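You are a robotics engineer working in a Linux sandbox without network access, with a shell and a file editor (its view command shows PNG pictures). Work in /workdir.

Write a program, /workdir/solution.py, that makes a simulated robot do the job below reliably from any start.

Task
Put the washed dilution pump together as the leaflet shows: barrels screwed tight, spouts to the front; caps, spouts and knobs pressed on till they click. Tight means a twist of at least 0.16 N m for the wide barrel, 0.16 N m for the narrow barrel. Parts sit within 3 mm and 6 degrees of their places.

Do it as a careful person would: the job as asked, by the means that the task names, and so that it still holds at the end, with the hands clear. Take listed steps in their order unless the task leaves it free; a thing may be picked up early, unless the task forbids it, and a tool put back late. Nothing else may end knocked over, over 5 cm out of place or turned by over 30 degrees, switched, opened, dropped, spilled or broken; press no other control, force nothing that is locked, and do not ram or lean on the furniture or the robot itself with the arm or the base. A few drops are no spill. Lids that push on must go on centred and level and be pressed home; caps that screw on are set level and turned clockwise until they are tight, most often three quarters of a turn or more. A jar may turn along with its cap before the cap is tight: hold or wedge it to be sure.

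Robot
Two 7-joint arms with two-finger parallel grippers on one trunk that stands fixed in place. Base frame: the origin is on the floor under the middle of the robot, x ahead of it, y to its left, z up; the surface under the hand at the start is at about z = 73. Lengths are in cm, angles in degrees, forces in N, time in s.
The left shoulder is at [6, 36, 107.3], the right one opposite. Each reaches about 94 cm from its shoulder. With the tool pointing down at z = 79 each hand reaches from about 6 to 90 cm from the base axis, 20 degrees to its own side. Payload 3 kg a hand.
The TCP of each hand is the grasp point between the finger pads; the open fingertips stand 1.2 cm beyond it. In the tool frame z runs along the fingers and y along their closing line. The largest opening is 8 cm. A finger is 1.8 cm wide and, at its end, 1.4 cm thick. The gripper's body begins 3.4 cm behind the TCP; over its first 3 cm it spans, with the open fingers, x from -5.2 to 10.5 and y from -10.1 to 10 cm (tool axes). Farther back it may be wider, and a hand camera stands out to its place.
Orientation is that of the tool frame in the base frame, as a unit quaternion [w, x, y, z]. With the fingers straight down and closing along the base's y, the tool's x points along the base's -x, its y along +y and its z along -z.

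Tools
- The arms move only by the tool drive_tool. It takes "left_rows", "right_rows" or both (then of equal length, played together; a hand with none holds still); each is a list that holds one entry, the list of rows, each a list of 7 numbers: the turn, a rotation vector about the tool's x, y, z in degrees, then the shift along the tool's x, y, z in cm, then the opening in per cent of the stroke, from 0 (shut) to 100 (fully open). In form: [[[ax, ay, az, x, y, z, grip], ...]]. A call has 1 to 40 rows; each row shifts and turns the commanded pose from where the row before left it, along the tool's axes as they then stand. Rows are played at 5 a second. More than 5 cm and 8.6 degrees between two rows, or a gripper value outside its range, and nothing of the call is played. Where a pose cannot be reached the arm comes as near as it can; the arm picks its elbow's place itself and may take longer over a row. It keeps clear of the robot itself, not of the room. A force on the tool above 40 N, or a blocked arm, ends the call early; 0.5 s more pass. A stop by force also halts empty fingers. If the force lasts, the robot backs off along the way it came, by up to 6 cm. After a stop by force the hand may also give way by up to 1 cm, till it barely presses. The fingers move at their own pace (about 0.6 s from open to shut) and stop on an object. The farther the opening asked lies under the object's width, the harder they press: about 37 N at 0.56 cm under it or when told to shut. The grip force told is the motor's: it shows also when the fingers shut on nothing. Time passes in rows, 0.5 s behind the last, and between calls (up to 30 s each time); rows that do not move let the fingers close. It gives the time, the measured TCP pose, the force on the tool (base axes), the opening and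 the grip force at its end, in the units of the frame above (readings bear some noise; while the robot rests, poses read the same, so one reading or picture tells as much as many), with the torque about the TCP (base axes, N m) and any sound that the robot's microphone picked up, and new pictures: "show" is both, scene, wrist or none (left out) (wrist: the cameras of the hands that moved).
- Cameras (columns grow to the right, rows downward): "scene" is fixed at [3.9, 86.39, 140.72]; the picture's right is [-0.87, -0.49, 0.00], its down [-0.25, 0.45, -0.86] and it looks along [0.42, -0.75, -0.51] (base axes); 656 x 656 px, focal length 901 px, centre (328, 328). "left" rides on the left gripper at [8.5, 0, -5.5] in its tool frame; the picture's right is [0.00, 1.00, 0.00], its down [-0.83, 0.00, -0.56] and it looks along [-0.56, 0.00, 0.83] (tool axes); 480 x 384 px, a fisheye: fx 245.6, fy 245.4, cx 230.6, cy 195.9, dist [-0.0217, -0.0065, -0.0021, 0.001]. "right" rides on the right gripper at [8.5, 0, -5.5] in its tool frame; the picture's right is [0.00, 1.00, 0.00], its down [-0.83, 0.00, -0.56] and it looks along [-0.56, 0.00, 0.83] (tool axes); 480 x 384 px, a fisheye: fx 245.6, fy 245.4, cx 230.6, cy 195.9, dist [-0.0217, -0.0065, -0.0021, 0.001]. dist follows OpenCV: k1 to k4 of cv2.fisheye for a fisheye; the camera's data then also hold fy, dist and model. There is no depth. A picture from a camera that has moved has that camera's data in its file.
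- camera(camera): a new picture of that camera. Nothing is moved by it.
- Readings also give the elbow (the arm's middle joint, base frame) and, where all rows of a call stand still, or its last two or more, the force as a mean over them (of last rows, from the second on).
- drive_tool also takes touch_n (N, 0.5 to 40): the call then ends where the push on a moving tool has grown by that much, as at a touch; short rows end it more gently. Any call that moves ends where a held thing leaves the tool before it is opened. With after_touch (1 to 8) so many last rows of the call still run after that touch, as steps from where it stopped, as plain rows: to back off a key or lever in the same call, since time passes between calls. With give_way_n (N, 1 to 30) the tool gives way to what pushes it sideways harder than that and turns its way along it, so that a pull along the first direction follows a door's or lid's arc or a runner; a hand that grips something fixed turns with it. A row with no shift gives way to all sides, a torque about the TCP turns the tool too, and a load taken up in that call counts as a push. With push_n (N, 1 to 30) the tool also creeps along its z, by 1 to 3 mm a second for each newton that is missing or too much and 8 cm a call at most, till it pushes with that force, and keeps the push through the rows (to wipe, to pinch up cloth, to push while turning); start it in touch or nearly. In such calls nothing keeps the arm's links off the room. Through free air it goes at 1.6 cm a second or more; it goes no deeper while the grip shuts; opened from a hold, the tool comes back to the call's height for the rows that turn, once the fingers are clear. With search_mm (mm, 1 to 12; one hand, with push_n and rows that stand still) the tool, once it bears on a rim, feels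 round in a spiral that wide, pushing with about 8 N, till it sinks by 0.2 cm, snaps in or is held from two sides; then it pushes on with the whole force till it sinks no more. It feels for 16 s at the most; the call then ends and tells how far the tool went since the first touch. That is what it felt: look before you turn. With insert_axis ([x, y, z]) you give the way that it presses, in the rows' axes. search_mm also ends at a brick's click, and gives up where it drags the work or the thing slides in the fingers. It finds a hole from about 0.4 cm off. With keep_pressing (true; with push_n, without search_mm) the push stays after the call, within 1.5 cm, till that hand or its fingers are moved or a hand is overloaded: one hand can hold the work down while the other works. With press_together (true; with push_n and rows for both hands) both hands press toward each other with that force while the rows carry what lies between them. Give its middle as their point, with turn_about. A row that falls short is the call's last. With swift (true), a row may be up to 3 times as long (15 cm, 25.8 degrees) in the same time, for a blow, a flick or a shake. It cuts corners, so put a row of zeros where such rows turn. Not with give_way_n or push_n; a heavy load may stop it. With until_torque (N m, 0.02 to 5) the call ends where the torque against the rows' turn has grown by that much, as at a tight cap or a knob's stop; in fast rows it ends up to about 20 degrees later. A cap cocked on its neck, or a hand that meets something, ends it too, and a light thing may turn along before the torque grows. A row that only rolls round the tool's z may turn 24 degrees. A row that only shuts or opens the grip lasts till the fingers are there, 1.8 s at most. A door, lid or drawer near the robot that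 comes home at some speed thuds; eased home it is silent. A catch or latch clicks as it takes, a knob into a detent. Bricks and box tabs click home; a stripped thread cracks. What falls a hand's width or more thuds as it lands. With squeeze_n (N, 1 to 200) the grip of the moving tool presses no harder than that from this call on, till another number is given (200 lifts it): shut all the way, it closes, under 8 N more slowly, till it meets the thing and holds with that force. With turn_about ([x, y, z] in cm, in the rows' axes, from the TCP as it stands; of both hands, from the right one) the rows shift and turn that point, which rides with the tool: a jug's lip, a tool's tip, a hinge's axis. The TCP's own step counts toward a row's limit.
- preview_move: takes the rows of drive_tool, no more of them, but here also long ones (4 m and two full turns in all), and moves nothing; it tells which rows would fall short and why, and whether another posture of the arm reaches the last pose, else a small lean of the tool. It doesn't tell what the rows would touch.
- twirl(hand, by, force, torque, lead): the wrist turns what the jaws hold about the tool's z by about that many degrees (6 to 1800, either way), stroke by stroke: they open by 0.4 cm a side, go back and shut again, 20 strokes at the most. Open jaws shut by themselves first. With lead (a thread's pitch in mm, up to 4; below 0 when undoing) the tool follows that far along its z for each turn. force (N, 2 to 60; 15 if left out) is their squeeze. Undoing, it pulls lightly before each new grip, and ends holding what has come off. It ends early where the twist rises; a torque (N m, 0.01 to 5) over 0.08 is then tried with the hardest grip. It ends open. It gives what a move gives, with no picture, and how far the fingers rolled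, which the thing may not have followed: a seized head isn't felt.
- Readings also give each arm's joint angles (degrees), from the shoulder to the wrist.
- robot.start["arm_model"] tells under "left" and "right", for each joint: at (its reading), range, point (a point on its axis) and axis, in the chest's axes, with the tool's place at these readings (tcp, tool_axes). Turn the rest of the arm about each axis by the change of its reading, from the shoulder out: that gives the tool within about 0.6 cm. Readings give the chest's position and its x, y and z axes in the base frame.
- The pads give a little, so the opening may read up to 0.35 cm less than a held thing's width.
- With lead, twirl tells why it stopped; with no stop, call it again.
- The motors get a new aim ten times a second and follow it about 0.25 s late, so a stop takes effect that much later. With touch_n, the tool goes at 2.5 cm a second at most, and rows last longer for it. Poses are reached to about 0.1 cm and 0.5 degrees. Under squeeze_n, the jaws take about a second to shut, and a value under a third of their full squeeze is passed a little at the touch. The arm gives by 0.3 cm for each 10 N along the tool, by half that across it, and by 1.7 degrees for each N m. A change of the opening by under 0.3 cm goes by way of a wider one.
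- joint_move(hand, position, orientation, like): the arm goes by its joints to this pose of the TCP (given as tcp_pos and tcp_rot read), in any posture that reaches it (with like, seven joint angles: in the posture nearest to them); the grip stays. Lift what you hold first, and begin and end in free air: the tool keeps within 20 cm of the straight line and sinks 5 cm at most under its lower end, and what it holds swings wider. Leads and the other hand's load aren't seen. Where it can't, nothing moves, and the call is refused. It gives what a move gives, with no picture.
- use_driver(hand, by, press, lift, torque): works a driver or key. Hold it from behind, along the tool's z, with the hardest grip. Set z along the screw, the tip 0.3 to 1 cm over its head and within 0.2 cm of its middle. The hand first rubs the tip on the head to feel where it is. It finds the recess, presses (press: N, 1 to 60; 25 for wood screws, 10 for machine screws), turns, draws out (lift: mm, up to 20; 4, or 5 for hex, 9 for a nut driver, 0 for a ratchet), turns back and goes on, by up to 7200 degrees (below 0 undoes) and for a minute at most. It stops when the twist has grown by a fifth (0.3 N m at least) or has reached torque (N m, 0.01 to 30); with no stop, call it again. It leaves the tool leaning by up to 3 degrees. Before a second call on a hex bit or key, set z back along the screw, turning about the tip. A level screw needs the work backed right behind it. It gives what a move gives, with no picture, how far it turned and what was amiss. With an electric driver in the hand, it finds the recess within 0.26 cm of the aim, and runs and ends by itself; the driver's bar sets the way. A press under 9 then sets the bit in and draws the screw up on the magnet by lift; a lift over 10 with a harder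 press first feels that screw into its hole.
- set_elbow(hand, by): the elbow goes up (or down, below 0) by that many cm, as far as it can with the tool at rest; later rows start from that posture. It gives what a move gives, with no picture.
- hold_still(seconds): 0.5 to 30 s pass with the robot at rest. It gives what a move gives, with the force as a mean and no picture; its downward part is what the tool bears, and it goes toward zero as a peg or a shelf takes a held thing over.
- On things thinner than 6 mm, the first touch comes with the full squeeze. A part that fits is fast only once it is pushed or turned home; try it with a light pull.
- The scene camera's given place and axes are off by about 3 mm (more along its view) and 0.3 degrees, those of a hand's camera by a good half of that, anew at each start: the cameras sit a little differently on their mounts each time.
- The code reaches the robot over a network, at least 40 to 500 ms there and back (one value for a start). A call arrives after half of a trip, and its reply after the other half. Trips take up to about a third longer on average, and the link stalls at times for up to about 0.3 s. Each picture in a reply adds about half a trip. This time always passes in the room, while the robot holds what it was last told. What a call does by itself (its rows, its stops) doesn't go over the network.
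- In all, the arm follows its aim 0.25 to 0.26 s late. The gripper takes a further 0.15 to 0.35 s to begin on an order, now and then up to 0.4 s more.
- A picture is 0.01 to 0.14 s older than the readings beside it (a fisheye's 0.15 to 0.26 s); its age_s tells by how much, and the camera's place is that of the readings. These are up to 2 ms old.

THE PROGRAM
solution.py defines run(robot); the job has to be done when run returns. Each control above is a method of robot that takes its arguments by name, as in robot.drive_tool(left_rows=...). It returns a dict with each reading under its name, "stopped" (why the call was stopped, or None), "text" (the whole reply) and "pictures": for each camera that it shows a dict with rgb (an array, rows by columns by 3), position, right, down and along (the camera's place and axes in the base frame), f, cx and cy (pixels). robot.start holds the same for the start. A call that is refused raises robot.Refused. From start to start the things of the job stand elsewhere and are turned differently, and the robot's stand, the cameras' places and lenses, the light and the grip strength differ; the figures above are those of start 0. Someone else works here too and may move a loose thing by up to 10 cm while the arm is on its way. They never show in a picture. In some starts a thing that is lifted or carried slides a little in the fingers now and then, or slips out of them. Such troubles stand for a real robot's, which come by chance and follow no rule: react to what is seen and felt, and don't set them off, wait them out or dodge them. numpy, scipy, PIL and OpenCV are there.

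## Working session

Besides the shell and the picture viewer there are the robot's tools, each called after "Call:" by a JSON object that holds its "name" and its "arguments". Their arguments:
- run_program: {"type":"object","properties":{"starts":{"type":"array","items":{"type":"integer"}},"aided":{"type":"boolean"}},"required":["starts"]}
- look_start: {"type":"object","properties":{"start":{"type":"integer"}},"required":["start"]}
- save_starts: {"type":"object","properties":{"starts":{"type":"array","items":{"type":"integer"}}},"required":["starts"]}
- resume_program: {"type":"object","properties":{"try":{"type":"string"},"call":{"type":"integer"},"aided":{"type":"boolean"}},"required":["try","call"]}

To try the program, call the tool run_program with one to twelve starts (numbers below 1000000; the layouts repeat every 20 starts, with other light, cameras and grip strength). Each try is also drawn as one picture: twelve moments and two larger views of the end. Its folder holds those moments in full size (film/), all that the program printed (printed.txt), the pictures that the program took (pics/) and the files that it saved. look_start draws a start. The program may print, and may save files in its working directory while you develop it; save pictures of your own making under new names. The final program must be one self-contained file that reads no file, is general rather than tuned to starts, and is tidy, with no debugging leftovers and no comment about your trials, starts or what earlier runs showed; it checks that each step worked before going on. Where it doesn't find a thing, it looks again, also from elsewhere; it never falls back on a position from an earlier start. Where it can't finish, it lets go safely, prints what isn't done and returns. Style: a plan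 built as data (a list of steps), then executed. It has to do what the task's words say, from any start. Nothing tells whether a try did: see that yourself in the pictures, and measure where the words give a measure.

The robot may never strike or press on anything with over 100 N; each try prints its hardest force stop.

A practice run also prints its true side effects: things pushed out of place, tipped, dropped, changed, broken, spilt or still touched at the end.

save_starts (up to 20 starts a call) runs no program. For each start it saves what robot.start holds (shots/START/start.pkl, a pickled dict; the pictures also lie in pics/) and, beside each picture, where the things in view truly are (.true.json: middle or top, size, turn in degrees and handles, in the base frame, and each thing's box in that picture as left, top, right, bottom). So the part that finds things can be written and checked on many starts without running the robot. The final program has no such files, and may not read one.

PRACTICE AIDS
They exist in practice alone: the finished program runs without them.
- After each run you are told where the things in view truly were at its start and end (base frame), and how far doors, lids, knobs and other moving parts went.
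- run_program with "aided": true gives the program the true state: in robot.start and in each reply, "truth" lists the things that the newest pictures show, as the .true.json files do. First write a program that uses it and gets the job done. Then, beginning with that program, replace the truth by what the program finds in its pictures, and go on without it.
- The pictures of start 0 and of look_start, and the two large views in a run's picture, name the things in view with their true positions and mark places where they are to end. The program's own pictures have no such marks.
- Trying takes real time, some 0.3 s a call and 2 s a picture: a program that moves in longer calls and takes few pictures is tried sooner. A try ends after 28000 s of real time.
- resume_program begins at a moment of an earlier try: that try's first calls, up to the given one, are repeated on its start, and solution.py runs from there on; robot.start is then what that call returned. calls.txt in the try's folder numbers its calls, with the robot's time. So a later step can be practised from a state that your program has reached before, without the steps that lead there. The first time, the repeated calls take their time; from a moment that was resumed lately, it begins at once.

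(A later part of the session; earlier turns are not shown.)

```bash
cd /workdir; cat src/g_world.py; cat src/j_plan.py
```

```text
# ----------------------------------------------------------------------------- what stands on the table

WORK_AREA = (22, -56), (100, 58)
CLEAR, FAINT = 0.44, 0.32       # how well pictures bear out a part that is taken on sight, and one that is looked at again


class World:
    """The pump's base, the mats, the parts, and the heights of everything else."""

    def __init__(self, plan):
        self.plan, self.parts = plan, [Part(step.kind) for step in plan]
        self.base, self.table, self.mats, self.leaflet = None, TABLE, [], None
        self.ground = Sheet((20, -62), (108, 62), 0.5)
        self.heights, self.clutter = None, np.zeros((0, 3))
        self.mirages = []           # places at which a kind of part was looked for in vain

    def foreseen(self, base, step):
        """The world, but for its loose parts, as it will be when the step is due and the base stands there."""
        world = copy.copy(self)
        world.base, world.parts = base, [Part(done.kind, base @ done.home) for done in self.plan[:self.plan.index(step)]]
        return world

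    def solids(self, without=()):
        return [(BASE, self.base)] + [(part.kind.shape, part.pose) for part in self.parts
                                      if part.pose is not None and part not in without]

    def obstacles(self, without=(), bold=0):
        """Points on everything that stands on the table. The map of unknown things errs large; bold trims it."""
        clutter = self.clutter
        if bold:
            clutter = self.surface(ndimage.grey_erosion(np.where(self.heights > self.table + 3.5, self.heights, self.table), bold))
        points = np.concatenate([clutter - 0.4 * Z] + [carry(pose, shape.skin) for shape, pose in self.solids(without)])
        return points[points[:, 2] > self.table + 0.3]

    def floor(self, points, margin=0.0):
        level = np.full(points.shape[:-1], self.table)
        for _, pose in self.mats:
            level[(np.abs(carry(inverse(pose), points)[..., :2]) < np.array([9, 15]) + margin).all(-1)] = self.table + 0.8
        return level

    def over_floor(self, shape, poses, margin=0.3):
        points = carry(poses, shape.skin)
        return (points[..., 2] - self.floor(points, margin)).min(-1)

    def vacant(self, points, depth=0.0):
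        """Whether these points lie outside all known things."""
        points = np.atleast_2d(points)
        return all(shape.distance(carry(inverse(pose), points)).min() > -depth for shape, pose in self.solids()
                   if length(points[0] - carry(pose, shape.middle)) < shape.reach + 10)

    def find_base(self, views):
        """Looks for the base anywhere on the table; if parts hide it too much for that, it must be where it was."""
        found = []
        for _, plate in Sheet(*WORK_AREA).rectangles(views, "white", (13, 21.8), TABLE + 1.4, 2):
            for side in (0, 180):
                near = best_views(views, plate[:3, 3], 6)
                pose = fit(BASE, shifted(plate @ pose_of(rot=turn(Z, side)), (self.table - plate[2, 3]) * Z), near, LEVEL)
                found.append((match(BASE, pose, near), pose, near))
        score, pose, near = max(found, key=lambda item: item[0], default=(0, None, None))
        if score > 0.42 and (self.base is None or score > match(BASE, self.base, near) + 0.08):
            self.move_base(pose)
        elif self.base is None or not self.follow_base(best_views(views, self.base[:3, 3], 6)):
            raise Trouble("the pump's base is not to be seen")

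    def find_mats(self, views):
        self.mats = [(MAT, fit(MAT, shifted(top, -0.8 * Z), views, LEVEL, windows=(4, 2, 1.5)))
                     for score, top in Sheet(*WORK_AREA).rectangles(views, "white", (18, 30), self.table + 0.8, 2) if score > 0.7]

    def calibrate(self, views):
        """Finds the base's place and how the cameras sit on their mounts, together."""
        start = shifted(self.base, (TABLE - self.base[2, 3]) * Z)
        self.move_base(fit(BASE, start, views, (2, 2, 0.05, 0.01, 0.01, 10), calibrate=True))
        self.table = self.base[2, 3]

    def move_base(self, pose):
        for part in self.parts:
            if part.fitted:
                part.pose = pose @ inverse(self.base) @ part.pose
        self.base = pose

    def follow_base(self, views):
        """Checks, by the base or by the parts that hide it, that the pump is where it was, or near; it is loose on the table."""
        pose = fit(BASE, self.base, views, (0.5, 0.5, 0.01, 0.01, 0.01, 3), windows=(7, 5, 3, 2, 1.5))
        score = match(BASE, pose, views)
        if score > 0.25 and score > match(BASE, self.base, views) + 0.08:
            self.move_base(pose)
        return score > 0.25 or any(match(part.kind.shape, part.pose, views) > 0.4
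                                   for part in self.parts if part.fitted and part.kind.shape.reach > 1.7)

    def seated(self, step, view):
        """Whether the view shows the step's part in its place. A rod does not show end on."""
        if step.shows is STEM and angle_between(view.eye - carry(self.base @ step.home, STEM.middle), Z) < 18:
            return False
        kind = replace(step.kind, shape=step.shows or step.kind.shape)
        pose = fit(kind.shape, self.base @ step.home, [view], (0.08, 0.08, 0.08, 1, 1, 2), windows=(3, 2, 1.5))
        return kind.proof(pose, [view]) > step.clearness

    def part_for(self, step):
        """Of the loose parts that the step could use, the one that has given the least trouble, else the nearest."""
        def rank(part):
            if part.last_seen is None:
                return (np.inf,)
            return part.hemmed_in, len(part.misses), not part.dropped, length(part.last_seen - (self.base @ step.home)[:3, 3])

        return min((part for part in self.parts if part.kind is step.kind and not part.fitted), key=rank)

    def open_steps(self, kind, point, within):
        """The steps yet to be done with this kind of part whose place lies under or over the point."""
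        taken = [part.middle for part in self.parts if part.fitted and part.kind is kind]
        middles = {step: carry(self.base @ step.home, kind.shape.middle) for step in self.plan if step.kind is kind}
        return [step for step, middle in middles.items()
                if length((middle - point)[:2]) < within and all(length(middle - other) > 1 for other in taken)]

    def is_home(self, step, part):
        return length(part.middle - carry(self.base @ step.home, part.kind.shape.middle)) < 0.35 and tilt_of(part.pose) < 8

    def candidates(self, kind, sheet, views, lies, raised=0.0):
        def allowed(spot):
            return self.may_lie(kind, spot, -0.25) and not (kind.is_ball and self.buried(spot))

        found = hunt(kind, sheet, views, self.table + raised, lies, allowed, lambda spot: self.floor(spot[None], -1.0)[0] + raised)
        return sorted((item for item in found if self.plausible(kind, item[1])), key=lambda item: -item[0])

    def may_lie(self, kind, spot, depth):
        return (length(spot - self.base[:3, 3]) < 62 and self.vacant(spot, depth)
                and (self.leaflet is None or not self.under_leaflet(spot)[2])
                and not any(k is kind and length(spot - at) < 2 for k, at in self.mirages))

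    def support(self, points):
        """The highest level on which a thing at these points could rest."""
        over_base = (np.abs(carry(inverse(self.base), points)[:, :2]) < (6.5, 10)).all(1)
        cells = ((points[:, :2] - self.ground.low) / self.ground.pitch).astype(int).clip(0, np.array(self.heights.shape) - 1)
        return np.max([self.floor(points, 1), self.table + 5 * over_base, self.heights[tuple(cells.T)].clip(None, self.table + 2.5)], 0)

    def unrest(self, kind, poses):
        """A cost for poses that sink into the floor, float over it, or would have to lean on something."""
        corners = carry(poses, kind.shape.corners)
        gap = (corners[..., 2] - self.floor(corners, -0.3)).min(-1)
        leaning = np.abs(wrap(2 * tilt_of(poses))) / 2
        return 0.3 * (-gap - 0.1).clip(0) + 0.06 * ramp(gap, 0.2, 0.5) + 0.05 * ramp(np.minimum(leaning, 80 - leaning), 5, 12) * kind.is_long

    def rummage(self, kind, sheet, views):
        """Rough poses of a part that lies or leans in any way: turned every way about each likely patch."""
        found = [np.zeros((0, 4, 4))]
        for paint, radius, poses in kind.clues:
            heights = -kind.shape.lowest(poses)
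            for z in self.table + np.arange(heights.min(), 12, 0.6):
                spots = np.array([(*place, z) for _, place in sheet.blobs(views, paint, radius, z, 150)]).reshape(-1, 3)
                resting = ((z - heights > self.floor(spots, -1)[:, None] - 0.45)
                           & (z - heights < self.support(spots)[:, None] + 1.2) & (heights < 5))
                likely = (shifted(poses[which], spot) for spot, which in zip(spots, resting) if which.any() and self.may_lie(kind, spot, 0.2))
                found += itertools.islice(likely, np.clip(20000 // len(poses), 8, 60))
        return np.concatenate(found)

    def buried(self, point):
        tall = self.clutter[self.clutter[:, 2] > self.table + 5]
        return np.sum(length(tall[:, :2] - point[:2]) < 0.8) > 1

    def plausible(self, kind, pose):
        """A loose part neither sinks into anything nor floats, unless it has entered its place."""
        foot = carry(inverse(self.base), kind.squared(pose)[:3, 3])
        if any(length(foot[:2] - step.place) < 0.6 and step.seat - 0.6 < foot[2] < step.mouth and tilt_of(kind.squared(pose)) < 20
               for step in self.open_steps(kind, pose[:3, 3], 3)):
            return True
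        skin, middle = carry(pose, kind.shape.skin), carry(pose, kind.shape.middle)
        on_base = BASE.distance(carry(inverse(self.base), skin)).min() < 0.6
        others = np.concatenate([carry(at, np.vstack([shape.skin, shape.middle])) for shape, at in self.solids()])
        return (self.table - 0.7 < skin[:, 2].min() and (on_base or skin[:, 2].min() < self.table + 2.6)
                and self.vacant(skin, depth=0.4) and self.vacant(middle) and kind.shape.gaps(pose[None], others, 0)[0] > -0.4)

    def put(self, part, pose):
        """Notes where a part is, and strikes what had been mapped there as something unknown."""
        part.set_pose(pose)
        if self.heights is not None:
            tops = np.column_stack([self.ground.places, self.heights.ravel()])
            covered = part.kind.shape.distance(carry(inverse(part.pose), tops)) < 1.5
            self.set_heights(np.where(covered.reshape(self.heights.shape), self.table, self.heights))

    def forget(self, part):
        """Notes that the part is not where it was taken to be."""
        self.mirages.append((part.kind, part.last_seen))
        part.pose, part.last_seen, part.misses = None, None, []

    def refit(self, kind, pose, views, spread=1.0):
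        """Fits a loose part to the views, without letting it sink into what it rests on."""
        pose = fit(kind.shape, pose, views, spread * np.array([0.5, 0.5, 0.5, 10, 10, 20]))
        gap = self.over_floor(kind.shape, pose, -0.5)
        if gap < -0.1 or kind.is_ball and gap < 0.35:
            pose = fit(kind.shape, shifted(pose, -gap * Z), views, (0.3, 0.3, 0.005, 3, 3, 5), windows=(3, 2, 1.5))
        return pose

    def sheet_round(self, part, span):
        extent = span + max(0.0, part.kind.shape.reach - 2.5)
        return Sheet(part.last_seen - extent, part.last_seen + extent, 0.125 if extent < 7 else 0.25)

    def likeliest(self, found, centre):
        return max(found, key=lambda item: item[0] - 0.004 * length(item[1][:2, 3] - centre[:2]), default=(0, None))

    def recognise(self, part, views, span, guess=None):
        """Finds the part, however it lies, in close views of the place where it was last seen. Gives how clearly it shows."""
        part.pose, kind = None, part.kind
        guesses = [self.base @ step.home for step in self.open_steps(kind, part.last_seen, 1.5)] + [guess] * (guess is not None)
        if kind.is_ball:
            return self.recognise_ball(part, views, span, guesses)
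        sighting = Sighting(kind, views, self.solids() + self.mats, [(LEAFLET, self.leaflet)] * (self.leaflet is not None))
        unrest, found = functools.partial(self.unrest, kind), []
        for extent in (0, 5, span):
            if extent:
                guesses = sighting.climb(self.rummage(kind, self.sheet_round(part, extent), views), unrest)[:8]
            else:
                guesses += [pose for _, pose in self.candidates(kind, self.sheet_round(part, 4), views, [0 * Z])[:3]]
            for pose in (self.refit(kind, pose, views, 0.6 if extent else 1.0) for pose in guesses):
                score, cost = sighting.score(pose[None])[0], unrest(pose) + kind.doubt(pose, views)
                if self.plausible(kind, pose):
                    found.append((max(score, kind.proof(pose, views) - 0.2) - cost, pose))
                elif part.dropped:
                    found.append((score - cost - 0.1, pose))
            score, pose = self.likeliest(found, part.last_seen)
            if score > CLEAR + 0.1 * part.dropped:
                break
        if score < FAINT:
            return 0.0
        self.put(part, self.likeliest_attitude(sighting, pose) if kind.shape.reach < 3.5 else pose)
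        return score

    def likeliest_attitude(self, sighting, pose):
        """For a small part that looks nearly alike from all sides: the attitude, in about the same place, that fits best."""
        def about_middle(rots):
            return shifted(spread(rots, [shape.middle]), carry(pose, shape.middle))

        kind, shape, views = sighting.kind, sighting.kind.shape, sighting.views
        lies = [0 * Z, *kind.lies]
        guesses = [pose, *about_middle(np.concatenate([pose[None, :3, :3] @ turn(Y, 180), *map(kind.attitudes, lies)])),
                   *sighting.climb(about_middle(any_turn(18)), functools.partial(self.unrest, kind))[:6]]
        poses = np.array([fit(shape, guess, views, (0.3, 0.3, 0.3, 3, 3, 10), windows=(3, 2, 1.5)) for guess in guesses])
        leaning = ramp(np.abs(tilt_of(poses)[:, None] - length(np.array(lies))).min(1), 5, 12)
        looks = [likeness(shape, pose, views) + (0 if kind.is_stubby else 2 * match(shape, pose, views)) for pose in poses]
        return poses[(looks + sighting.score(poses) - self.unrest(kind, poses) - 0.1 * leaning).argmax()]

    def recognise_ball(self, part, views, span, guesses):
        """The balls look much alike; where the other one is found instead, the two change roles."""
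        centre, twins = part.last_seen, [p for p in self.parts if p.kind.is_ball and (p is part or not p.fitted)]
        found = [(pose, part) for pose in guesses]
        for extent in (4, span):
            near_base = extent > 4 and BASE.distance(carry(inverse(self.base), centre[None]))[0] < extent
            for ball, raised in itertools.product(twins, (0.0, 5.0)[:1 + int(near_base)]):
                found += [(pose, ball) for _, pose in self.candidates(ball.kind, self.sheet_round(part, extent), views, [0 * Z], raised)[:4]]
            fitted = [(self.refit(ball.kind, pose, views), ball) for pose, ball in found]
            score, pose, *ball = self.likeliest([(ball.kind.proof(pose, views), pose, ball) for pose, ball in fitted
                                                 if self.plausible(ball.kind, pose)], centre)
            if score > 0.36:
                if ball[0] is not part and ball[0].pose is not None:
                    part.last_seen = ball[0].last_seen
                self.put(ball[0], pose)
                if ball[0] is part:
                    return score
                found = []
        return 0.0

    def assign(self, kinds, sheet, views, least, upright=False):
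        """Gives the lost parts of these kinds the best places that the pictures show, surest first."""
        lost = [part for part in self.parts if part.pose is None and part.kind in kinds]
        found = [(score, kind, pose) for kind in dict.fromkeys(part.kind for part in lost)
                 for score, pose in self.candidates(kind, sheet, views, [0 * Z] if upright else [0 * Z, *kind.lies])]
        for score, kind, pose in sorted(found, key=lambda item: -item[0]):
            part = next((part for part in lost if part.kind is kind and part.pose is None), None)
            if part and score > least and self.plausible(kind, pose):
                part.set_pose(pose)

    def survey(self, views):
        """Finds the base and all parts whose place is not known in views of the whole table."""
        self.find_base(views)
        if self.heights is None:
            self.calibrate(views)
            self.find_mats(views)
            self.find_leaflet(views)
        sheet, kinds = Sheet(*WORK_AREA), [part.kind for part in self.parts if not part.kind.is_ball]
        self.assign(kinds, sheet, views, 0.43, upright=True)
        self.assign(kinds, sheet, views, 0.3)
        self.map_clutter(views)
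        for kind in (LARGE_BALL, SMALL_BALL):
            self.assign([kind], sheet, views, 0.05)

    def find_leaflet(self, views):
        """The leaflet's foot lies on the border of something tall, and it faces the pump."""
        tall = ndimage.binary_opening(carve(self.ground, views, self.solids(), self.mats, self.table) > self.table + 8, iterations=8)
        border = (ndimage.binary_dilation(tall) & ~ndimage.binary_erosion(tall, iterations=5, border_value=1))[::3, ::3]
        feet = np.insert(self.ground.place(3 * np.argwhere(border)), 2, self.table, 1)
        feet = feet[np.abs(feet[:, 1]) < 42]
        yaws = heading(feet - self.base[:3, 3])[:, None] + np.arange(-40, 41, 4)
        guesses = pose_of(feet[:, None], turn(Z, yaws)).reshape(-1, 4, 4)
        likely = distinct([(score, pose) for score, pose in zip(bright_sheet(guesses, views), guesses) if score > 0.2], 3)
        poses = []
        for _, guess in likely[:4]:
            slid = fit(LEAFLET, guess, views, LEVEL, windows=(10, 7, 5)) @ pose_of(np.outer(np.arange(-16, 16.1, 0.5), Y))
            poses.append(fit(LEAFLET, slid[bright_sheet(slid, views).argmax()], views, LEVEL, windows=(7, 5, 3, 2)))
        self.leaflet = max([(0.5, None)] + [(match(LEAFLET, pose, views), pose) for pose in poses], key=lambda item: item[0])[1]

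    def under_leaflet(self, points, margin=0.0):
        """For each point: how far it lies behind the leaflet's foot and to its side, and whether the leaflet hides it."""
        x, y, _ = np.moveaxis(carry(inverse(self.leaflet), points), -1, 0)
        return x, np.abs(y), (np.abs(y) < 21 + margin * (1 + x / 4)) & (x > -margin) & (x < 20)

    def map_clutter(self, views):
        heights = carve(self.ground, views, self.solids(), self.mats, self.table)
        places = np.column_stack([self.ground.places, heights.ravel()])
        if self.leaflet is not None:
            behind, aside, hidden = self.under_leaflet(places, 2.5)
            places[hidden, 2] = self.table + ((aside < 21.5) * ((behind + 0.5) * 1.73).clip(0, 26.6))[hidden]
        known = np.concatenate([carry(pose, shape.skin) for shape, pose in self.solids()])
        shaded = (self.floor(places, 1.5) > self.table) | (cKDTree(known[:, :2]).query(places[:, :2])[0] < 2.5)
        places[places[:, 2] < self.table + np.where(shaded, 5, 0.8), 2] = self.table
        heights = places[:, 2].reshape(heights.shape)
        self.set_heights(np.where(shaded.reshape(heights.shape), ndimage.grey_opening(heights, 7), ndimage.grey_opening(heights, 2)))

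    def set_heights(self, heights):
        if self.heights is None or np.abs(heights - self.heights).max() > 0.2:
            self.heights = heights
            self.clutter = self.surface(cv2.dilate(heights, np.ones((2, 2), np.uint8), anchor=(0, 0))[::2, ::2], 2)

    def surface(self, tops, step=1):
        """Points on the tops and flanks of a height map, whose cells span so many cells of the ground's raster."""
        feet = cv2.erode(tops, np.ones((3, 3), np.uint8))
        return np.array([(*self.ground.place(step * (cell + 0.5) - 0.5), z) for cell in np.argwhere(tops > self.table + 0.5)
                         for z in np.arange(tops[tuple(cell)], feet[tuple(cell)] - 0.1, -1.5)]).reshape(-1, 3)

    def free_spots(self):
        """Places on the bare table, with the free room round each."""
        places = np.column_stack([self.ground.places, self.heights.ravel()])
        taken = ((places[:, 2] > self.table + 0.3) | (self.floor(places) > self.table)).reshape(self.heights.shape)
        for shape, pose in self.solids():
            cells = ((carry(pose, shape.skin)[:, :2] - self.ground.low) / self.ground.pitch).astype(int)
            taken[tuple(cells.clip(0, np.array(taken.shape) - 1).T)] = True
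        taken[:16] = True
        room = ndimage.distance_transform_edt(~taken) * self.ground.pitch
        return places.reshape(*room.shape, 3)[::4, ::4].reshape(-1, 3), room[::4, ::4].ravel()



# ----------------------------------------------------------------------------- the plan

@dataclass(frozen=True)
class Step:
    """One part's way into the pump. Heights are those of its foot over the table."""
    kind: Kind
    place: tuple            # x and y in the base's frame
    mouth: float            # where it first meets the pump
    entry: float            # how far down the hand takes it
    seat: float             # where it ends
    finish: str = "rest"    # rest, screw or click
    play: float = 0.0       # how much higher it may be let go
    yaw: float = 0.0
    shows: Shape = None     # what can be seen of it there, if not all
    clearness: float = 0.3  # how well a picture must bear out that it is in place
    spins: tuple = ()       # the turns at which it may go in, if not those of its kind
    relayed: bool = False   # whether one hand fetches the part and the other puts it in
    toll: float = 0.0       # the cost of a detour

    @property
    def entered(self):
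        return pose_of((*self.place, self.entry), turn(Z, self.yaw))

    @property
    def home(self):
        return pose_of((*self.place, self.seat), turn(Z, self.yaw))

    @property
    def is_hidden(self):
        """Whether the part, once in its place, shows only to a look that is meant for it."""
        return self.kind.is_ball or self.shows is STEM

    @property
    def overtravel(self):
        return 0.0 if self.play else 0.35

    @property
    def ways(self):
        """The step itself and its detours. A spout can't stand by itself; to be gripped anew, it is stood loosely in its hole."""
        loosely = replace(self, entry=self.entry + 0.4, finish="rest", play=0.01, spins=tuple(range(-105, 106, 15)), toll=14)
        return [self] + [replace(self, relayed=True, toll=5)] * (self.kind.shape.reach > 1.7) + [loosely] * (self.kind is SPOUT_KIND)


PLAN = [
    Step(LARGE_BALL, WIDE, mouth=6.2, entry=6.0, seat=3.0, play=0.9),
    Step(SMALL_BALL, NARROW, mouth=6.2, entry=6.3, seat=3.6, play=0.9),
    Step(BLUE_CAGE, WIDE, mouth=6.2, entry=5.0, seat=5.0, play=0.6),
    Step(ORANGE_CAGE, NARROW, mouth=6.2, entry=5.0, seat=5.0, play=0.6),
    Step(WIDE_BARREL, WIDE, mouth=7.7, entry=5.9, seat=5.0, finish="screw"),
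    Step(NARROW_BARREL, NARROW, mouth=7.7, entry=5.9, seat=5.0, finish="screw"),
    Step(WIDE_PLUNGER, WIDE, mouth=13.5, entry=7.8, seat=7.7, play=1.2, shows=STEM, clearness=0.17),
    Step(NARROW_PLUNGER, NARROW, mouth=13.5, entry=7.8, seat=7.7, play=1.2, shows=STEM, clearness=0.17),
    Step(BLUE_CAP, WIDE, mouth=17.05, entry=12.7, seat=12.7, finish="click"),
    Step(ORANGE_CAP, NARROW, mouth=17.05, entry=12.7, seat=12.7, finish="click"),
    Step(SPOUT_KIND, (-3.7, 4.5), mouth=5.0, entry=3.85, seat=3.85, finish="click", yaw=180),
    Step(SPOUT_KIND, (-3.7, -4.5), mouth=5.0, entry=3.85, seat=3.85, finish="click", yaw=180),
    Step(BAR_KIND, (1.7, 0.0), mouth=17.05, entry=15.2, seat=15.2, yaw=90, shows=Shape(BAR.pieces, pitch=0.4)),
    Step(KNOB_KIND, WIDE, mouth=17.05, entry=16.0, seat=16.0, finish="click"),
    Step(KNOB_KIND, NARROW, mouth=17.05, entry=16.0, seat=16.0, finish="click"),
]


def run(robot):
    fitter, left = Fitter(robot, PLAN), list(PLAN)
    try:
        fitter.prepare()
        while left and fitter.carry_out(left[0]):
            print(f"{left.pop(0).kind.name}: in place")
        fitter.stand_clear()
    except FAULTS as trouble:
        print(trouble)
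    print("not done: " + ", ".join(step.kind.name for step in left) if left else "the pump is put together")
```

```bash
cd /workdir; cat src/h_planning.py; cat dev/mk.sh dev/build.sh dev/hooks.py
```

```text
# ----------------------------------------------------------------------------- choosing grips, views and ways

LENS, GAZE = np.array([8.5, 0, -5.5]), unit([-0.56, 0, 0.83])
LINK_RADIUS = 6.5
SIDE_LIMIT = 56.0           # arms and hands stay this near to the robot's middle line
TRAVEL_ROOM = 2.5
END_ROOM = 1.1              # a swing may begin and end with this little room
APART = 14.0                # hands that pass a part come and go along their own length for this far
LEEWAY = 4.4                # how far the base may be slid
BACK_OFF = 2.0              # the fingers come and go along their own length for this far


def backed(tool, by=BACK_OFF):
    return tool @ pose_of(np.multiply.outer(by, -Z))


@dataclass(eq=False)
class Hold:
    """A hand's hold on a part: the tool's pose and opening for taking it, and the part's pose in the tool frame."""
    hand: Hand
    part: Part
    grip: Grip
    tool: np.ndarray
    gape: float
    inside: np.ndarray
    cost: float


class Planner:
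    def __init__(self, world, hands):
        self.world, self.hands = world, hands
        self.parks = {hand: pose_of((39, -45 * hand.arm.hand, 114), turn(Z, -90 * hand.arm.hand) @ DOWN) for hand in hands}
        self.parked = {hand: hand.arm.posture(self.parks[hand][None])[1] for hand in hands}
        self.barred = {hand: [] for hand in hands}      # places to which the hand has failed to get

    def other(self, hand):
        return self.hands[1 - self.hands.index(hand)]

    def is_parked(self, hand):
        return hand.off(self.parks[hand]) < 3

    def stray(self, hand, tools):
        """The cost of reaching over to the other arm's side, or to where this hand has failed to get."""
        cost = 0.25 * (hand.arm.hand * tools[:, 1, 3] - 6).clip(0)
        return cost + sum(12 * (length(tools[:, :2, 3] - place[:2]) < 6) for place in self.barred[hand])

    def hand_room(self, tools, opening, points):
        """Free room round the fingers and round the rest of the hand."""
        over_floor = HAND.lowest(tools) - self.world.floor(tools[:, :3, 3], 10)
        return (fingers_shape(round(opening, 1)).gaps(tools, points, TRAVEL_ROOM + 0.1),
                np.minimum(HAND.gaps(tools, points, TRAVEL_ROOM + 0.1), over_floor))

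    def arm_room(self, hand, joints, points, other_parks=True):
        """Free room between the arm and the things, the table, the sides and the other arm."""
        mine, other = hand.arm.spheres(joints), self.other(hand)
        beside = cKDTree(other.arm.spheres(self.parked[other] if other_parks else other.joints[None])[0]).query(mine)[0] - LINK_RADIUS
        within = np.minimum(SIDE_LIMIT - np.abs(mine[..., 1]), beside).min(1)
        things = cKDTree(points).query(mine[:, :-3], distance_upper_bound=15)[0]
        return np.minimum(within, np.minimum(things, mine[:, :-3, 2] - self.world.table).min(1)) - LINK_RADIUS

    def rate(self, hands, tools, opening, points):
        """For each hand, the cost of each tool pose: infinite if it is out of reach or too near to something."""
        costs = {hand: np.full(len(tools), np.inf) for hand in hands}
        if not len(tools):
            return costs
        fingers, body = self.hand_room(tools, opening, points)
        slack = np.minimum(fingers / 0.8, body / 2.5)
        free = np.flatnonzero(slack > 0.15)
        for hand in hands if len(free) else ():
            strain, joints = hand.arm.posture(tools[free])
            least = np.minimum(slack[free], self.arm_room(hand, joints, points) / 5).clip(None, 1)
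            cost = strain + 10 * (1 - least) ** 2 + self.stray(hand, tools[free])
            costs[hand][free] = np.where((least > 0.15) & (strain < 50), cost, np.inf)
        return costs

    def cheapest(self, costs, tools, opening, points, own, width):
        """The index of the cheapest tool pose that the hand can leave both with the part and without it."""
        rises = np.outer((0.7, 1.5, 2.5, 4, 6, 8, 11), Z)
        for index in np.argsort(costs)[:40]:
            if np.isfinite(costs[index]):
                back = backed(tools[index], np.linspace(0.3, 1, 3) * BACK_OFF)
                empty = self.hand_room(np.concatenate([back, shifted(back[-1], rises)]), opening, np.concatenate([points, own[index]]))
                fingers, body = np.hstack([empty, self.hand_room(shifted(tools[index], rises), width, points)])
                if fingers.min() > 0.1 and body.min() > 0.25:
                    return index
        return None

    def holds(self, part, bold=0, without=(), sweeps=(0,)):
        """The best way for each hand to take the part with each of its grips.

        Bold also tries other pinches, the rim of the pads and a narrower gape.
        In a sweep, one of the wide open fingers fetches the part in."""
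        kind, points = part.kind, self.world.obstacles([part, *without], bold)
        own = carry(part.pose, kind.shape.skin)
        slides = (0, 0.45, -0.45) if bold and kind is not BAR_KIND else (0,)
        choices = kind.grips + (pinches(kind.shape, part.pose) if bold and tilt_of(part.pose) > 30 else [])
        found = []
        for grip, sweep in itertools.product(choices, sweeps):
            gape = round(WIDEST if sweep else min(grip.opening, grip.width + 0.7) if bold > 1 else grip.opening, 1)
            aside = pose_of(sweep * (WIDEST - grip.opening) / 2 * Y)
            spins, slid = grid(grip.spins or kind.spins, slides).T
            spun = part.pose @ pose_of(rot=turn(Z, spins))
            tools = spun @ grip.tool @ pose_of(np.outer(slid, X))
            if tilt_of(tools).max() < 128:
                continue
            closing = [fingers_shape(round(width, 1)) for width in np.linspace(gape, grip.opening, 1 + 3 * abs(sweep))]
            spare = np.min([self.world.over_floor(fingers, tools @ aside) for fingers in closing]
                           + [closing[0].lowest(tools @ aside) - own[:, 2].min() + 0.1], 0)
            tools = shifted(tools, np.outer((0.12 - spare).clip(0), Z))
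            inside = inverse(tools) @ spun
            x, y, z = np.moveaxis(carry(inside, grip.line), -1, 0)
            bite = np.minimum(0.9 - np.abs(x), 0.95 - np.abs(z - 0.2)).max(1)
            roll = np.abs(tools[:, 2, 1])
            fit = (tilt_of(tools) > 128) & (bite > 0.15) & (np.abs(y).max(1) < 0.25)
            fit &= roll < (0.15 if sweep else 0.43 if grip.width > 0.6 else 1)
            for miss in part.misses:
                fit &= (length(tools[:, :3, 3] - miss[:3, 3]) > 1.5) | (length(turn_vector(tools[:, :3, :3] @ miss[:3, :3].T)) > 25)
            if fit.any():
                fit[fit] = (fingers_shape(round(grip.width, 1)).gaps(tools[fit], own, 1) > -0.15) & (HAND.gaps(tools[fit], own, 1) > 0.25)
            for fingers in closing[1:]:
                fit &= fingers.gaps(tools @ aside, points, 1) > 0.1
            extra = (grip.cost + 8 * (0.6 - bite).clip(0) + 8 * roll + (180 - tilt_of(tools)) / 30)[fit]
            tools, inside = tools[fit] @ aside, inside[fit]
            for hand, costs in self.rate(self.hands, tools, gape, points).items():
                best = self.cheapest(costs + extra, tools, gape, points, [own] * len(tools), grip.width)
                if best is not None:
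                    cost = costs[best] + extra[best] + 2 * self.is_parked(hand)
                    found.append(Hold(hand, part, grip, tools[best], gape, inside[best], cost))
        return sorted(found, key=lambda hold: hold.cost)

    def placing(self, hold, goals, extra, lean):
        """The cost and the part's pose of the best goal at which the hand, leaning no more than so, can let go of it."""
        points, opening = self.world.obstacles([hold.part]), hold.grip.opening
        tools = goals @ inverse(hold.inside)
        fit = (tilt_of(tools) > 180 - lean) & (self.world.over_floor(fingers_shape(round(opening, 1)), tools) > 0.1)
        costs = self.rate([hold.hand], tools[fit], opening, points)[hold.hand] + extra[fit]
        best = self.cheapest(costs, tools[fit], opening, points, carry(goals[fit], hold.part.kind.shape.skin), hold.grip.width)
        return (np.inf, None) if best is None else (costs[best], goals[fit][best])

    def seats(self, step):
        """The part's poses at the end of its way in, what each costs, and how far the hand may lean there."""
        lifts, spins = grid(np.arange(0, step.play + 0.01, 0.3), step.spins or step.kind.spins).T
        poses = shifted(self.world.base @ step.entered @ pose_of(rot=turn(Z, spins)), np.outer(lifts, Z))
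        return poses, 3 * lifts + 0.1 * np.abs(spins) * bool(step.spins), 55

    def stands(self, kind, pose):
        """Poses on the bare table for a part that was found so: to come to rest more upright or, failing that, just in the open."""
        (places, room), tilt = self.world.free_spots(), tilt_of(pose)
        awkward = 1.5 * (14 - room).clip(0) + 0.15 * length(places - pose[:3, 3]) + 0.15 * length(places - (50, 8, TABLE))
        awkward += 0.6 * np.maximum(40 - places[:, 0], places[:, 0] - 70).clip(0) + 0.5 * (np.abs(places[:, 1]) - 28).clip(0)
        awkward += 30 * (length(places[:, :2] - pose[:2, 3]) < 6)
        spots = distinct([(-awkward[k], pose_of(places[k])) for k in np.argsort(awkward)[:150] if room[k] > kind.shape.reach + 2], 8)[:3]
        rots = [(turn(Z, yaw), 0.0) for yaw in range(0, 360, 30) if kind is not SPOUT_KIND]
        across = 90 if abs(wrap(heading(pose[:3, 2]) - 90)) > 45 else 270
        for rot in turn(Z, np.arange(0, 360, 30)) @ pose[:3, :3]:
            rots.append((rot, 45 + 0.1 * abs(wrap(heading(rot[:, 2]) - across)) * (30 < tilt < 150)))
        for lean in range(8, 181, 8) if kind.spins == ROUND and tilt > 30 else ():
            rest = kind.topples_to(lean + 8)
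            if rest < tilt - 20:
                rots += [(turn(Z, yaw) @ turn(Y, side * lean), rest / 6 + abs(lean - rest) / 6)
                         for side in (1, -1) for yaw in range(0, 360, 30)]
        goals = [(kind.resting(rot, spot[:3, 3] + lift * Z), cost + 5 * lift - 0.3 * worth)
                 for worth, spot in spots for rot, cost in rots for lift in (0, 0.5)]
        return np.array([goal for goal, _ in goals]).reshape(-1, 4, 4), np.array([cost for _, cost in goals]), 110

    def pairing(self, holds, goals, enough=np.inf):
        """The hold that is best for both taking the part and letting it go at one of the goals."""
        best = enough, None
        for hold in holds:
            if hold.cost < best[0]:
                deeper = replace(hold, inside=shifted(hold.inside, -0.12 * Z))
                best = min(best, (hold.cost + self.placing(deeper, *goals)[0], hold), key=lambda item: item[0])
        return best

    def finishing(self, hand, part, step, count=None):
        """Of so many plainest grips, the holds with which the hand, if it were given the part, could put it in its place."""
        for grip in sorted(part.kind.grips, key=lambda grip: grip.cost)[:count]:
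            hold = Hold(hand, part, grip, None, grip.opening, inverse(grip.tool), grip.cost)
            hold.cost += self.placing(hold, *self.seats(step))[0]
            if np.isfinite(hold.cost):
                yield hold

    def takers(self, hand, part, step):
        holds = list(self.finishing(hand, part, step, 14)) or self.finishing(hand, part, step)
        return sorted((hold for hold in holds if tilt_of(hold.inside) > 130), key=lambda hold: hold.cost)

    def ways_in(self, base, step):
        """How many holds will serve the step if the base stands there; where the plainest ones do, only they are counted."""
        planner = Planner(self.world.foreseen(base, step), self.hands)
        counts = (sum(1 for hand in self.hands for _ in planner.finishing(hand, Part(step.kind), step, count)) for count in (3, None))
        return next(filter(None, counts), 0)

    def berth(self):
        """Where the base should stand: where it is or, if a part's place is out of reach there, a little way off."""
        world = self.world
        cramped = [step for step in world.plan if not self.ways_in(world.base, step)]
        goals = shifted(world.base, LEEWAY * bearing(np.arange(0, 360, 6)))
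        goals = goals[(world.over_floor(BASE, goals, 0.6) > -0.3) & (BASE.gaps(goals, world.clutter, 2) > 1)]
        nearer = [goal for goal in goals if cramped and goal[0, 3] < world.base[0, 3]]
        return max([world.base, *nearer], key=lambda goal: sorted(self.ways_in(goal, step) for step in cramped))

    def towing(self, goal):
        """A hand, its grip on a boss and its tool's pose there, from which a finger's pad pushes the base toward the goal."""
        base, found = self.world.base, []
        for grip in BOSS_GRIPS:
            local, way = grip.tool @ pose_of(rot=turn(Z, ROUND)), ((goal - base) @ grip.tool)[:3, 3]
            lever = length(np.cross(base[:3, :2] @ grip.tool[:2, 3], unit(way)))
            extra = 15 * np.abs((base @ local)[:, :3, 0] @ unit(way)) + 3 * lever - 20 * length(way)
            for hand, costs in self.rate(self.hands, base @ local, grip.opening, self.world.obstacles()).items():
                costs = np.where(hand.arm.posture(goal @ local)[0] < 50, costs + extra, np.inf)
                found.append((costs.min(), hand, grip, base @ local[costs.argmin()]))
        cost, *best = min(found, key=lambda item: item[0])
        if np.isinf(cost):
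            raise Trouble("the base can't be gripped")
        return best

    def meeting(self, giver, between):
        """The cost and the pose of the giver's tool at which the other hand can best come to this pose in its frame."""
        pair, inward = (giver, self.other(giver)), giver.arm.hand
        lean, aim, roll = grid(np.arange(0, 91, 15), np.arange(-15, 46, 30), np.arange(0, 360, 30)).T
        tools = pose_of((45, 0, self.world.table + 22), turn(Z, inward * (90 - aim)) @ turn(Y, -lean) @ DOWN @ turn(Z, roll))
        tools = tools[(tilt_of(tools @ between) > 80) & (inward * (tools @ between)[:, 1, 2] < 0.1)]
        if not len(tools):
            return np.inf, None
        strain = sum(hand.arm.posture(poses)[0] for hand, poses in zip(pair, (tools, tools @ between)))
        shifts = grid((-4, 4, 12, 20), (-6, 6), (-5, 1, 8))
        tools = shifted(tools[np.argsort(strain)[:5], None], shifts).reshape(-1, 4, 4)
        costs, points, spheres = 0.2 * (tools[:, 2, 3] - tools[:, 2, 3].min()), self.world.obstacles(), []
        for hand, poses in zip(pair, (tools, tools @ between)):
            costs += sum(self.rate([hand], backed(poses, by), STROKE, points)[hand] for by in (0, APART)) / 4
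            costs[np.minimum(*self.hand_room(poses, STROKE, points)) < TRAVEL_ROOM] = np.inf
            spheres.append(hand.arm.spheres(hand.arm.posture(poses)[1])[:, :-3])
        costs[length(spheres[0][:, None] - spheres[1][:, :, None]).min((1, 2)) < 2 * LINK_RADIUS + 5] = np.inf
        return costs.min(), tools[costs.argmin()]

    def relay(self, hold, takers, enough=np.inf):
        """The cost of passing the part to the other hand, the tool's pose for giving it, and the hold of the hand that takes it."""
< truncated lines 240-328 >
...m(room, np.minimum(shape.gaps(poses, points, TRAVEL_ROOM + 0.1), over_floor))
        return room

    def crossing(self, hand, target, hold):
        """The lowest clear swing from over the hand to over the target: its tool poses, its last joints, and how far
        down from there the way is open."""
        points, opening, other = self.world.obstacles(), max(hand.opening, hand.grip * STROKE / 100), self.other(hand)
        if hold and hold.hand is other:
            held = carry(hold.inside, hold.part.kind.shape.skin)
            points, hold = np.vstack([points, carry(other.pose, np.vstack([whole_hand(STROKE).skin[::4], held]))]), None
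        rises = np.array([0, 1.5, 3, 4.5, 6, 8, 10, 13, 16, 20, 25, 30])
        tops, overs = (shifted(pose, np.outer(rises, Z)) for pose in (hand.pose, target))
        (_, starts), (strain, goals) = hand.arm.posture(tops), hand.arm.posture(overs)
        starts = starts - starts[0] + hand.joints
        first_room, last_room = (self.travel_room(poses, opening, points, hold) for poses in (tops, overs))
        pairs = itertools.product(np.flatnonzero(first_room > END_ROOM), np.flatnonzero((last_room > END_ROOM) & (strain < 50)))
        best = -np.inf, None
        for a, b in sorted(pairs, key=lambda pair: rises[pair[0]] + rises[pair[1]]):
            extent = length(tops[a, :3, 3] - overs[b, :3, 3]) + np.abs(goals[b] - starts[a]).max() / 5
            share = (1 - np.cos(np.linspace(0, np.pi, 4 + int(extent / 2)))) / 2
            joints = starts[a] + np.outer(share, goals[b] - starts[a])
            way = hand.arm.forward(joints)[0]
            way[:, :3, 3] += np.outer(1 - share, (tops[a] - way[0])[:3, 3]) + np.outer(share, (overs[b] - way[-1])[:3, 3])
            wanted = np.minimum(END_ROOM - 0.1 + 0.2 * extent * np.minimum(share, 1 - share), TRAVEL_ROOM - 0.3)
            arm_room = self.arm_room(hand, joints, points, other_parks=False)
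            spare = min((self.travel_room(way, opening, points, hold) / wanted).min() - 1, (arm_room.min() - min(1.0, arm_room[0] - 0.5)) / 3)
            if spare > best[0]:
                low = overs[min([b, *np.flatnonzero(last_room > TRAVEL_ROOM)])]
                best = spare, ([tops[a], *way[2:-2:2], overs[b]], goals[b], low)
            if spare >= 0:
                break
        if best[0] < -0.5:
            raise NoWay("there is no clear way there")
        return best[1]
#!/bin/bash
# development version of solution.py; $1 = extra arguments of dev_run
cat > /workdir/solution.py <<EOT
import os; os.environ['OMP_NUM_THREADS']=os.environ['OPENBLAS_NUM_THREADS']='1'
def run(robot):
    G={'__name__':'__main__'}
    exec(open('/workdir/dev/lib.py').read(),G); exec(compile(open('/workdir/dev/hooks.py').read(),'hooks','exec'),G)
    G['cv2'].setNumThreads(1); G['dev_run'](robot,$1)
EOT
rm -f /workdir/STOP
#!/bin/bash
# the self-contained program
cd /workdir; python3 - <<'P'
import glob
parts=[open(f).read().strip('\n') for f in sorted(glob.glob('src/[a-y]_*.py'))]
open('final.py','w').write('\n\n\n'.join(parts)+'\n')
P
python3 -c "import runpy; runpy.run_path('final.py')" && wc final.py
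# development hooks: logging against the truth
NAMES={'large ball':'large valve ball','small ball':'small valve ball','blue cage':'blue valve cage','orange cage':'orange valve cage','blue cap':'blue barrel cap','orange cap':'orange barrel cap','knob':'red knob'}
import traceback, resource, builtins
def dev_run(robot, stop=None, go=None):
    spy=Spy(robot); say=spy.say; log=open('log.txt','w',buffering=1); records=[]
    def out(*a,**k):
        if k: return builtins.print(*a,**k)
        s=' '.join(str(x) for x in a); builtins.print(f"[{spy.n} t{spy.last['clock']:.0f}]",s,file=log); say(s)
    globals()['print']=out
    def err(kind,pose):
        r=spy.shots[-1]; mid=carry(pose,kind.shape.middle)
        c=[t for t in r.get('truth') or [] if t['name']==NAMES.get(kind.name,kind.name)]
        if not c: return f'at {mid} tilt {tilt_of(pose):.0f}'
        t=min(c,key=lambda t:length(t['centre']-mid)); return f"at {mid} err {mid-t['centre']} tilt {tilt_of(pose):.0f}/{t['tilt']}"
    def idx(views): return [v.shot for v in views]
    def wrap_(cls,name,after):
        f=getattr(cls,name)
        def g(self,*a,**k):
            t=time.process_time(); r=f(self,*a,**k); after(self,r,time.process_time()-t,*a,**k); return r
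        setattr(cls,name,g)
    def views(self,r,t,reply):
        for v in r: v.shot=(len(spy.shots)-1,[h for h in self.cameras if self.cameras[h] is v.camera][0])
    wrap_(Link,'views',views)
    def rec(self,r,t,part,vs,span,guess=None):
        records.append(('recognise',part.kind.name,idx(vs),span,part.last_seen,part.pose))
        out('  recognise',part.kind.name,span,f'{t:.1f}s',idx(vs),(err(part.kind,part.pose),round(float(r),2)) if r else 'NO')
    wrap_(World,'recognise',rec)
    def parts(self,r,t,vs):
        out(f'  survey {t:.0f}s base',self.base[:3,3],f'{heading(self.base[:3,0]):.1f}',len(self.clutter),'; '.join(p.kind.name+(' LOST' if p.pose is None else f' {p.middle[0]:.0f},{p.middle[1]:.0f}') for p in self.parts if not p.fitted))
    wrap_(World,'survey',parts)
    wrap_(World,'calibrate',lambda self,r,t,vs: out('  calibrate',self.base[:3,3],f'{heading(self.base[:3,0]):.2f}',*[c.mount for c in {id(v.camera):v.camera for v in vs}.values()]))
    fb=World.follow_base
    def follow(self,vs):
        b=self.base; m=match(BASE,b,vs); r=fb(self,vs); records.append(('base',idx(vs),b,self.base))
        if self.base is not b or not r or m<.35: out(f'  base {m:.2f}->{match(BASE,self.base,vs):.2f}',r,self.base[:3,3]-b[:3,3],idx(vs))
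        return r
    World.follow_base=follow
    def seated(self,r,t,step,v):
        records.append(('seated',PLAN.index(step),idx([v]),self.base)); P=self.base@step.home
        out('  seated',r,idx([v]),f'{step.kind.proof(P,[v]):.2f}',err(step.kind,P))
    wrap_(World,'seated',seated)
    me=Fitter.has_slid
    def measure(self,v):
        b=self.hold.inside; r=me(self,v); h=self.hold; k=h.part.kind; records.append(('measure',k.name,idx([v]),b,h.inside))
        out('  SLID' if r else '  in hand 0.0',idx([v]),carry(h.inside,k.shape.middle)-carry(b,k.shape.middle),np.round(turn_vector(h.inside[:3,:3]@b[:3,:3].T),1),f'{match(k.shape,v.tool@h.inside,[v]):.2f}',err(k,v.tool@h.inside)); return r
    Fitter.has_slid=measure
    wrap_(Fitter,'pass_on',lambda self,r,t,step: out('  PASSED to',self.hold.hand.side,f'pitch {180-tilt_of(self.hold.inside):.0f} opening {self.hold.hand.opening}'))
    wrap_(Planner,'choose',lambda self,r,t,part,aims,**k: (t>4 or r[1] is not aims[0]) and out(f'  choose {t:.0f}s','none' if r[0] is None else 'stand' if r[1] is None else 'relay' if r[1].relayed else 'halt' if r[1].toll else 'direct'))
    wrap_(Fitter,'tow',lambda self,r,t,goal: out('  towed; off',(self.world.base-goal)[:3,3]))
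    wrap_(Fitter,'leave',lambda self,r,t: out('  left it'))
    ta=Fitter.take
    def take(self,h,vs):
        out('  take',h.hand.side,f'cost {h.cost:.1f} tilt {180-tilt_of(h.tool):.0f} yaw {h.hand.arm.yaw(h.tool):.0f} pitch {180-tilt_of(h.inside):.0f} w {h.grip.width}',h.tool[:3,3]); return ta(self,h,vs)
    Fitter.take=take
    wrap_(Fitter,'sink',lambda self,r,t,step,tool: out('  sink',r,self.hold.hand.pose[:3,3]-tool[:3,3],f'tilt {180-tilt_of(tool):.0f}','click' if self.link.clicked else ''))
    wrap_(Planner,'holds',lambda self,r,t,*a,**k: t>3 and out(f'  holds {t:.1f}s',len(r)))
    wrap_(Planner,'pairing',lambda self,r,t,*a: (t>3 or r[0]>12) and out(f'  pairing {t:.1f}s {r[0]:.1f}',r[1] is not None))
    wrap_(Planner,'crossing',lambda self,r,t,*a: t>2 and out(f'  crossing {t:.1f}s'))
    F=[]; init=Fitter.__init__
    def init_(self,*a): init(self,*a); F.append(self)
    Fitter.__init__=init_
    def state():
        f=F[0]; w=f.world
        return dict(leaflet=w.leaflet,base=w.base,table=w.table,mats=[m[1] for m in w.mats],clutter=w.clutter,heights=w.heights,parts=[(p.pose,p.last_seen,p.fitted,p.dropped) for p in w.parts],mounts={h:c.mount for h,c in f.link.cameras.items()},call=spy.n,grips=[h.grip for h in f.hands],shot=len(spy.shots))
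    states=[]; co=Fitter.carry_out
    def carry_out(self,step):
        states.append(state()); pickle.dump((states,records),open('states.pkl','wb'))
        if os.path.exists('/workdir/STOP') or stop is not None and PLAN.index(step)>=stop: raise Trouble('stopped for development')
        return co(self,step)
    Fitter.carry_out=carry_out
    at=Fitter.attempt
    def attempt(self,step,part):
        if os.path.exists('/workdir/STOP') or os.path.exists('STOP'): raise SystemError('stopped')
        spy.save()
        try: return at(self,step,part)
        except Trouble: raise
        except Exception: out('BUG',traceback.format_exc().replace('\n',' | ')[-900:]); raise
    Fitter.attempt=attempt
    try: (go or run)(spy)
    except Exception: out(traceback.format_exc())
    if F and F[0].world.base is not None: states.append(state())
    pickle.dump((states,records),open('states.pkl','wb'))
    spy.camera(camera='scene'); spy.save(); out('cpu',round(time.process_time()),'MB',resource.getrusage(0).ru_maxrss//1000)

def survey_only(spy):
    def stop(self,views): raise Trouble('pictures only')
    World.find_base=stop
    try: Fitter(spy,PLAN).survey()
    except Trouble: pass

def inject(spy, chance, seed=0):
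    """makes first takes slip"""
    rng=np.random.default_rng(seed+int(abs(spy.start['left_tcp_pos'][0]*1000+spy.start['right_tcp_pos'][1]*77))); done=set(); cross=Fitter.cross; rise=Fitter.rise; due={}
    def drop(self,hand,path=None):
        hand.grip=100*self.hold.grip.opening/STROKE
        if path is None or len(path)==0: hand.stay(1)
        else: self.link.drive({hand:path},rest=0)
        print(f'  INJECTED {self.hold.part.kind.name} at',hand.pose[:3,3]); hand.open_to(0); self.check(hand,{})
    def rise_(self,hand,height):
        rise(self,hand,height); h=self.hold
        if h and id(h.part) not in done:
            done.add(id(h.part))
            if rng.random()<chance(h.part.kind):
                if rng.random()<.3: drop(self,hand)
                due[id(h)]=rng.random()
    def cross_(self,hand,target):
        h=self.hold
        if h and h.hand is hand and id(h) in due:
            share=due.pop(id(h)); way,_,_=self.planner.crossing(hand,target,h)
            if hand.off(way[0])>.5: hand.go(way[0],pitch=3.0,rest=0)
            path=np.concatenate([hand.line(a,b,3.0,eased=False) for a,b in zip(way,way[1:])]); k=max(0,int(share*len(path))-3)
            if k: self.link.drive({hand:path[:k]},rest=0)
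            drop(self,hand,path[k:k+3])
        return cross(self,hand,target)
    Fitter.cross,Fitter.rise=cross_,rise_
def collect(spy):
    inject(spy,lambda k:1.0); F=Fitter(spy,PLAN); F.prepare(); W=F.world; drops=[]
    order=[4,5,10,11,6,7,12,8,9,2,3,13,14,0,1]
    for k in order:
        step,part=PLAN[k],W.parts[k]
        if os.path.exists('/workdir/STOP'): break
        try:
            if part.last_seen is None: continue
            views=F.locate(part); hold,aim=F.planner.choose(part,[step,None])
            if hold is None: print('  no hold',part.kind.name); continue
            F.take(hold,views)
            F.insert(step) if aim else F.stand_down()
        except Trouble as t: print(' ',t)
        F.free_hand()
        if not part.dropped: continue
        try:
            expected=part.last_seen; views=[]; n0=len(spy.shots); got=[]
            for d in (28,26,22):
                views=views[-1:]+[F.look(F.hands,expected,d,views,without=[part])]; got.append(views[-1].shot)
            def truth():
                T=[t for r in spy.shots[n0:] for t in r.get('truth') or [] if t['name']==NAMES.get(part.kind.name,part.kind.name)]
                twins=[p.last_seen for p in W.parts if p is not part and p.kind is part.kind and p.last_seen is not None]
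                T=[t for t in T if all(length(np.array(t['centre'])-m)>1.5 for m in twins)]
                return T[-1] if T else None
            if truth() is None: spy.camera(camera='scene')
            T=truth(); near=[]
            if T is None: print('  DROP',part.kind.name,'unseen'); part.pose=None
            else:
                c=np.array(T['centre']); print('  DROP',part.kind.name,'went',c-expected,'tilt',T['tilt'],'at',c)
                R=turn(Z,T['yaw'])@turn(Y,T['tilt']); W.put(part,pose_of(c-R@part.kind.shape.middle,R))
                if length((c-expected)[:2])>3 and c[2]>70:
                    views=[]
                    for d in (22,20): views.append(F.look(F.hands,c,d,views,without=[part])); near.append(views[-1].shot)
                    T=truth()
        except Trouble as t: print(' ',t); continue
        drops.append(dict(k=k,expected=expected,views=got,near=near,truth=T,poses=[p.pose for p in W.parts],base=W.base)); pickle.dump(drops,open('drops.pkl','wb')); spy.save()

def tumble(F,part,tilt):
    P,W,kind=F.planner,F.world,part.kind; views=F.locate(part)
    places,room=W.free_spots(); aw=1.5*(12-room).clip(0)+.15*length(places-part.middle)+.6*np.maximum(42-places[:,0],places[:,0]-72).clip(0)+.5*(np.abs(places[:,1])-28).clip(0)
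    spots=distinct([(-aw[k],pose_of(places[k])) for k in np.argsort(aw)[:100]],8)[:2]
    axis=X if kind is SPOUT_KIND else Y
    if kind is SPOUT_KIND: tilt=40
    G=[(kind.resting(turn(Z,yaw)@turn(axis,s*tilt),spot[:3,3]+lift*Z),2*lift) for _,spot in spots for yaw in range(0,360,30) for s in (1,-1) for lift in (.5,2,4,6,9)]
    G=np.array([g for g,_ in G]),np.array([c for _,c in G]),110
    c,hold=P.pairing(P.holds(part),G)
    if hold is None: print('  no tumble'); return
    F.take(hold,views); F.approach(G,-2); hold.hand.open_to(6); hold.hand.open_to(0); print('  TUMBLED',kind.name); F.check(hold.hand,{})
def tumbling(spy):
    F=Fitter(spy,PLAN); F.prepare(); W=F.world; relay=int(abs(spy.start['left_tcp_pos'][0]*100))%3>0; print('relay first' if relay else 'direct first')
    if relay:
        ways=Step.ways.fget; Step.ways=property(lambda s:[replace(w,toll=-3) if w.relayed and tilt_of(cur[0].pose)>30 else w for w in ways(s)])
    failed=[]; cur=[None]; at=Fitter.attempt
    def attempt(self,step,part): cur[0]=part; return at(self,step,part)
    Fitter.attempt=attempt
    for k,need in ((4,0),(5,0),(6,4),(7,5),(8,6),(9,7),(10,0),(11,0)):
        step=PLAN[k]; part=next(p for p in W.parts if p.kind is step.kind and not p.fitted)
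        if need in failed: failed.append(k); continue
        try: tumble(F,part,125 if k in (8,9) else 80)
        except Trouble as t: print(' ',t)
        F.free_hand()
        for p in W.parts:
            if p is not part and p.kind is part.kind: p.misses=[np.eye(4)]*20
        if F.carry_out(step): print(step.kind.name,'IN PLACE')
        else: print(step.kind.name,'FAILED'); failed.append(k)
        for p in W.parts: p.misses=[]
    F.park_both()
```

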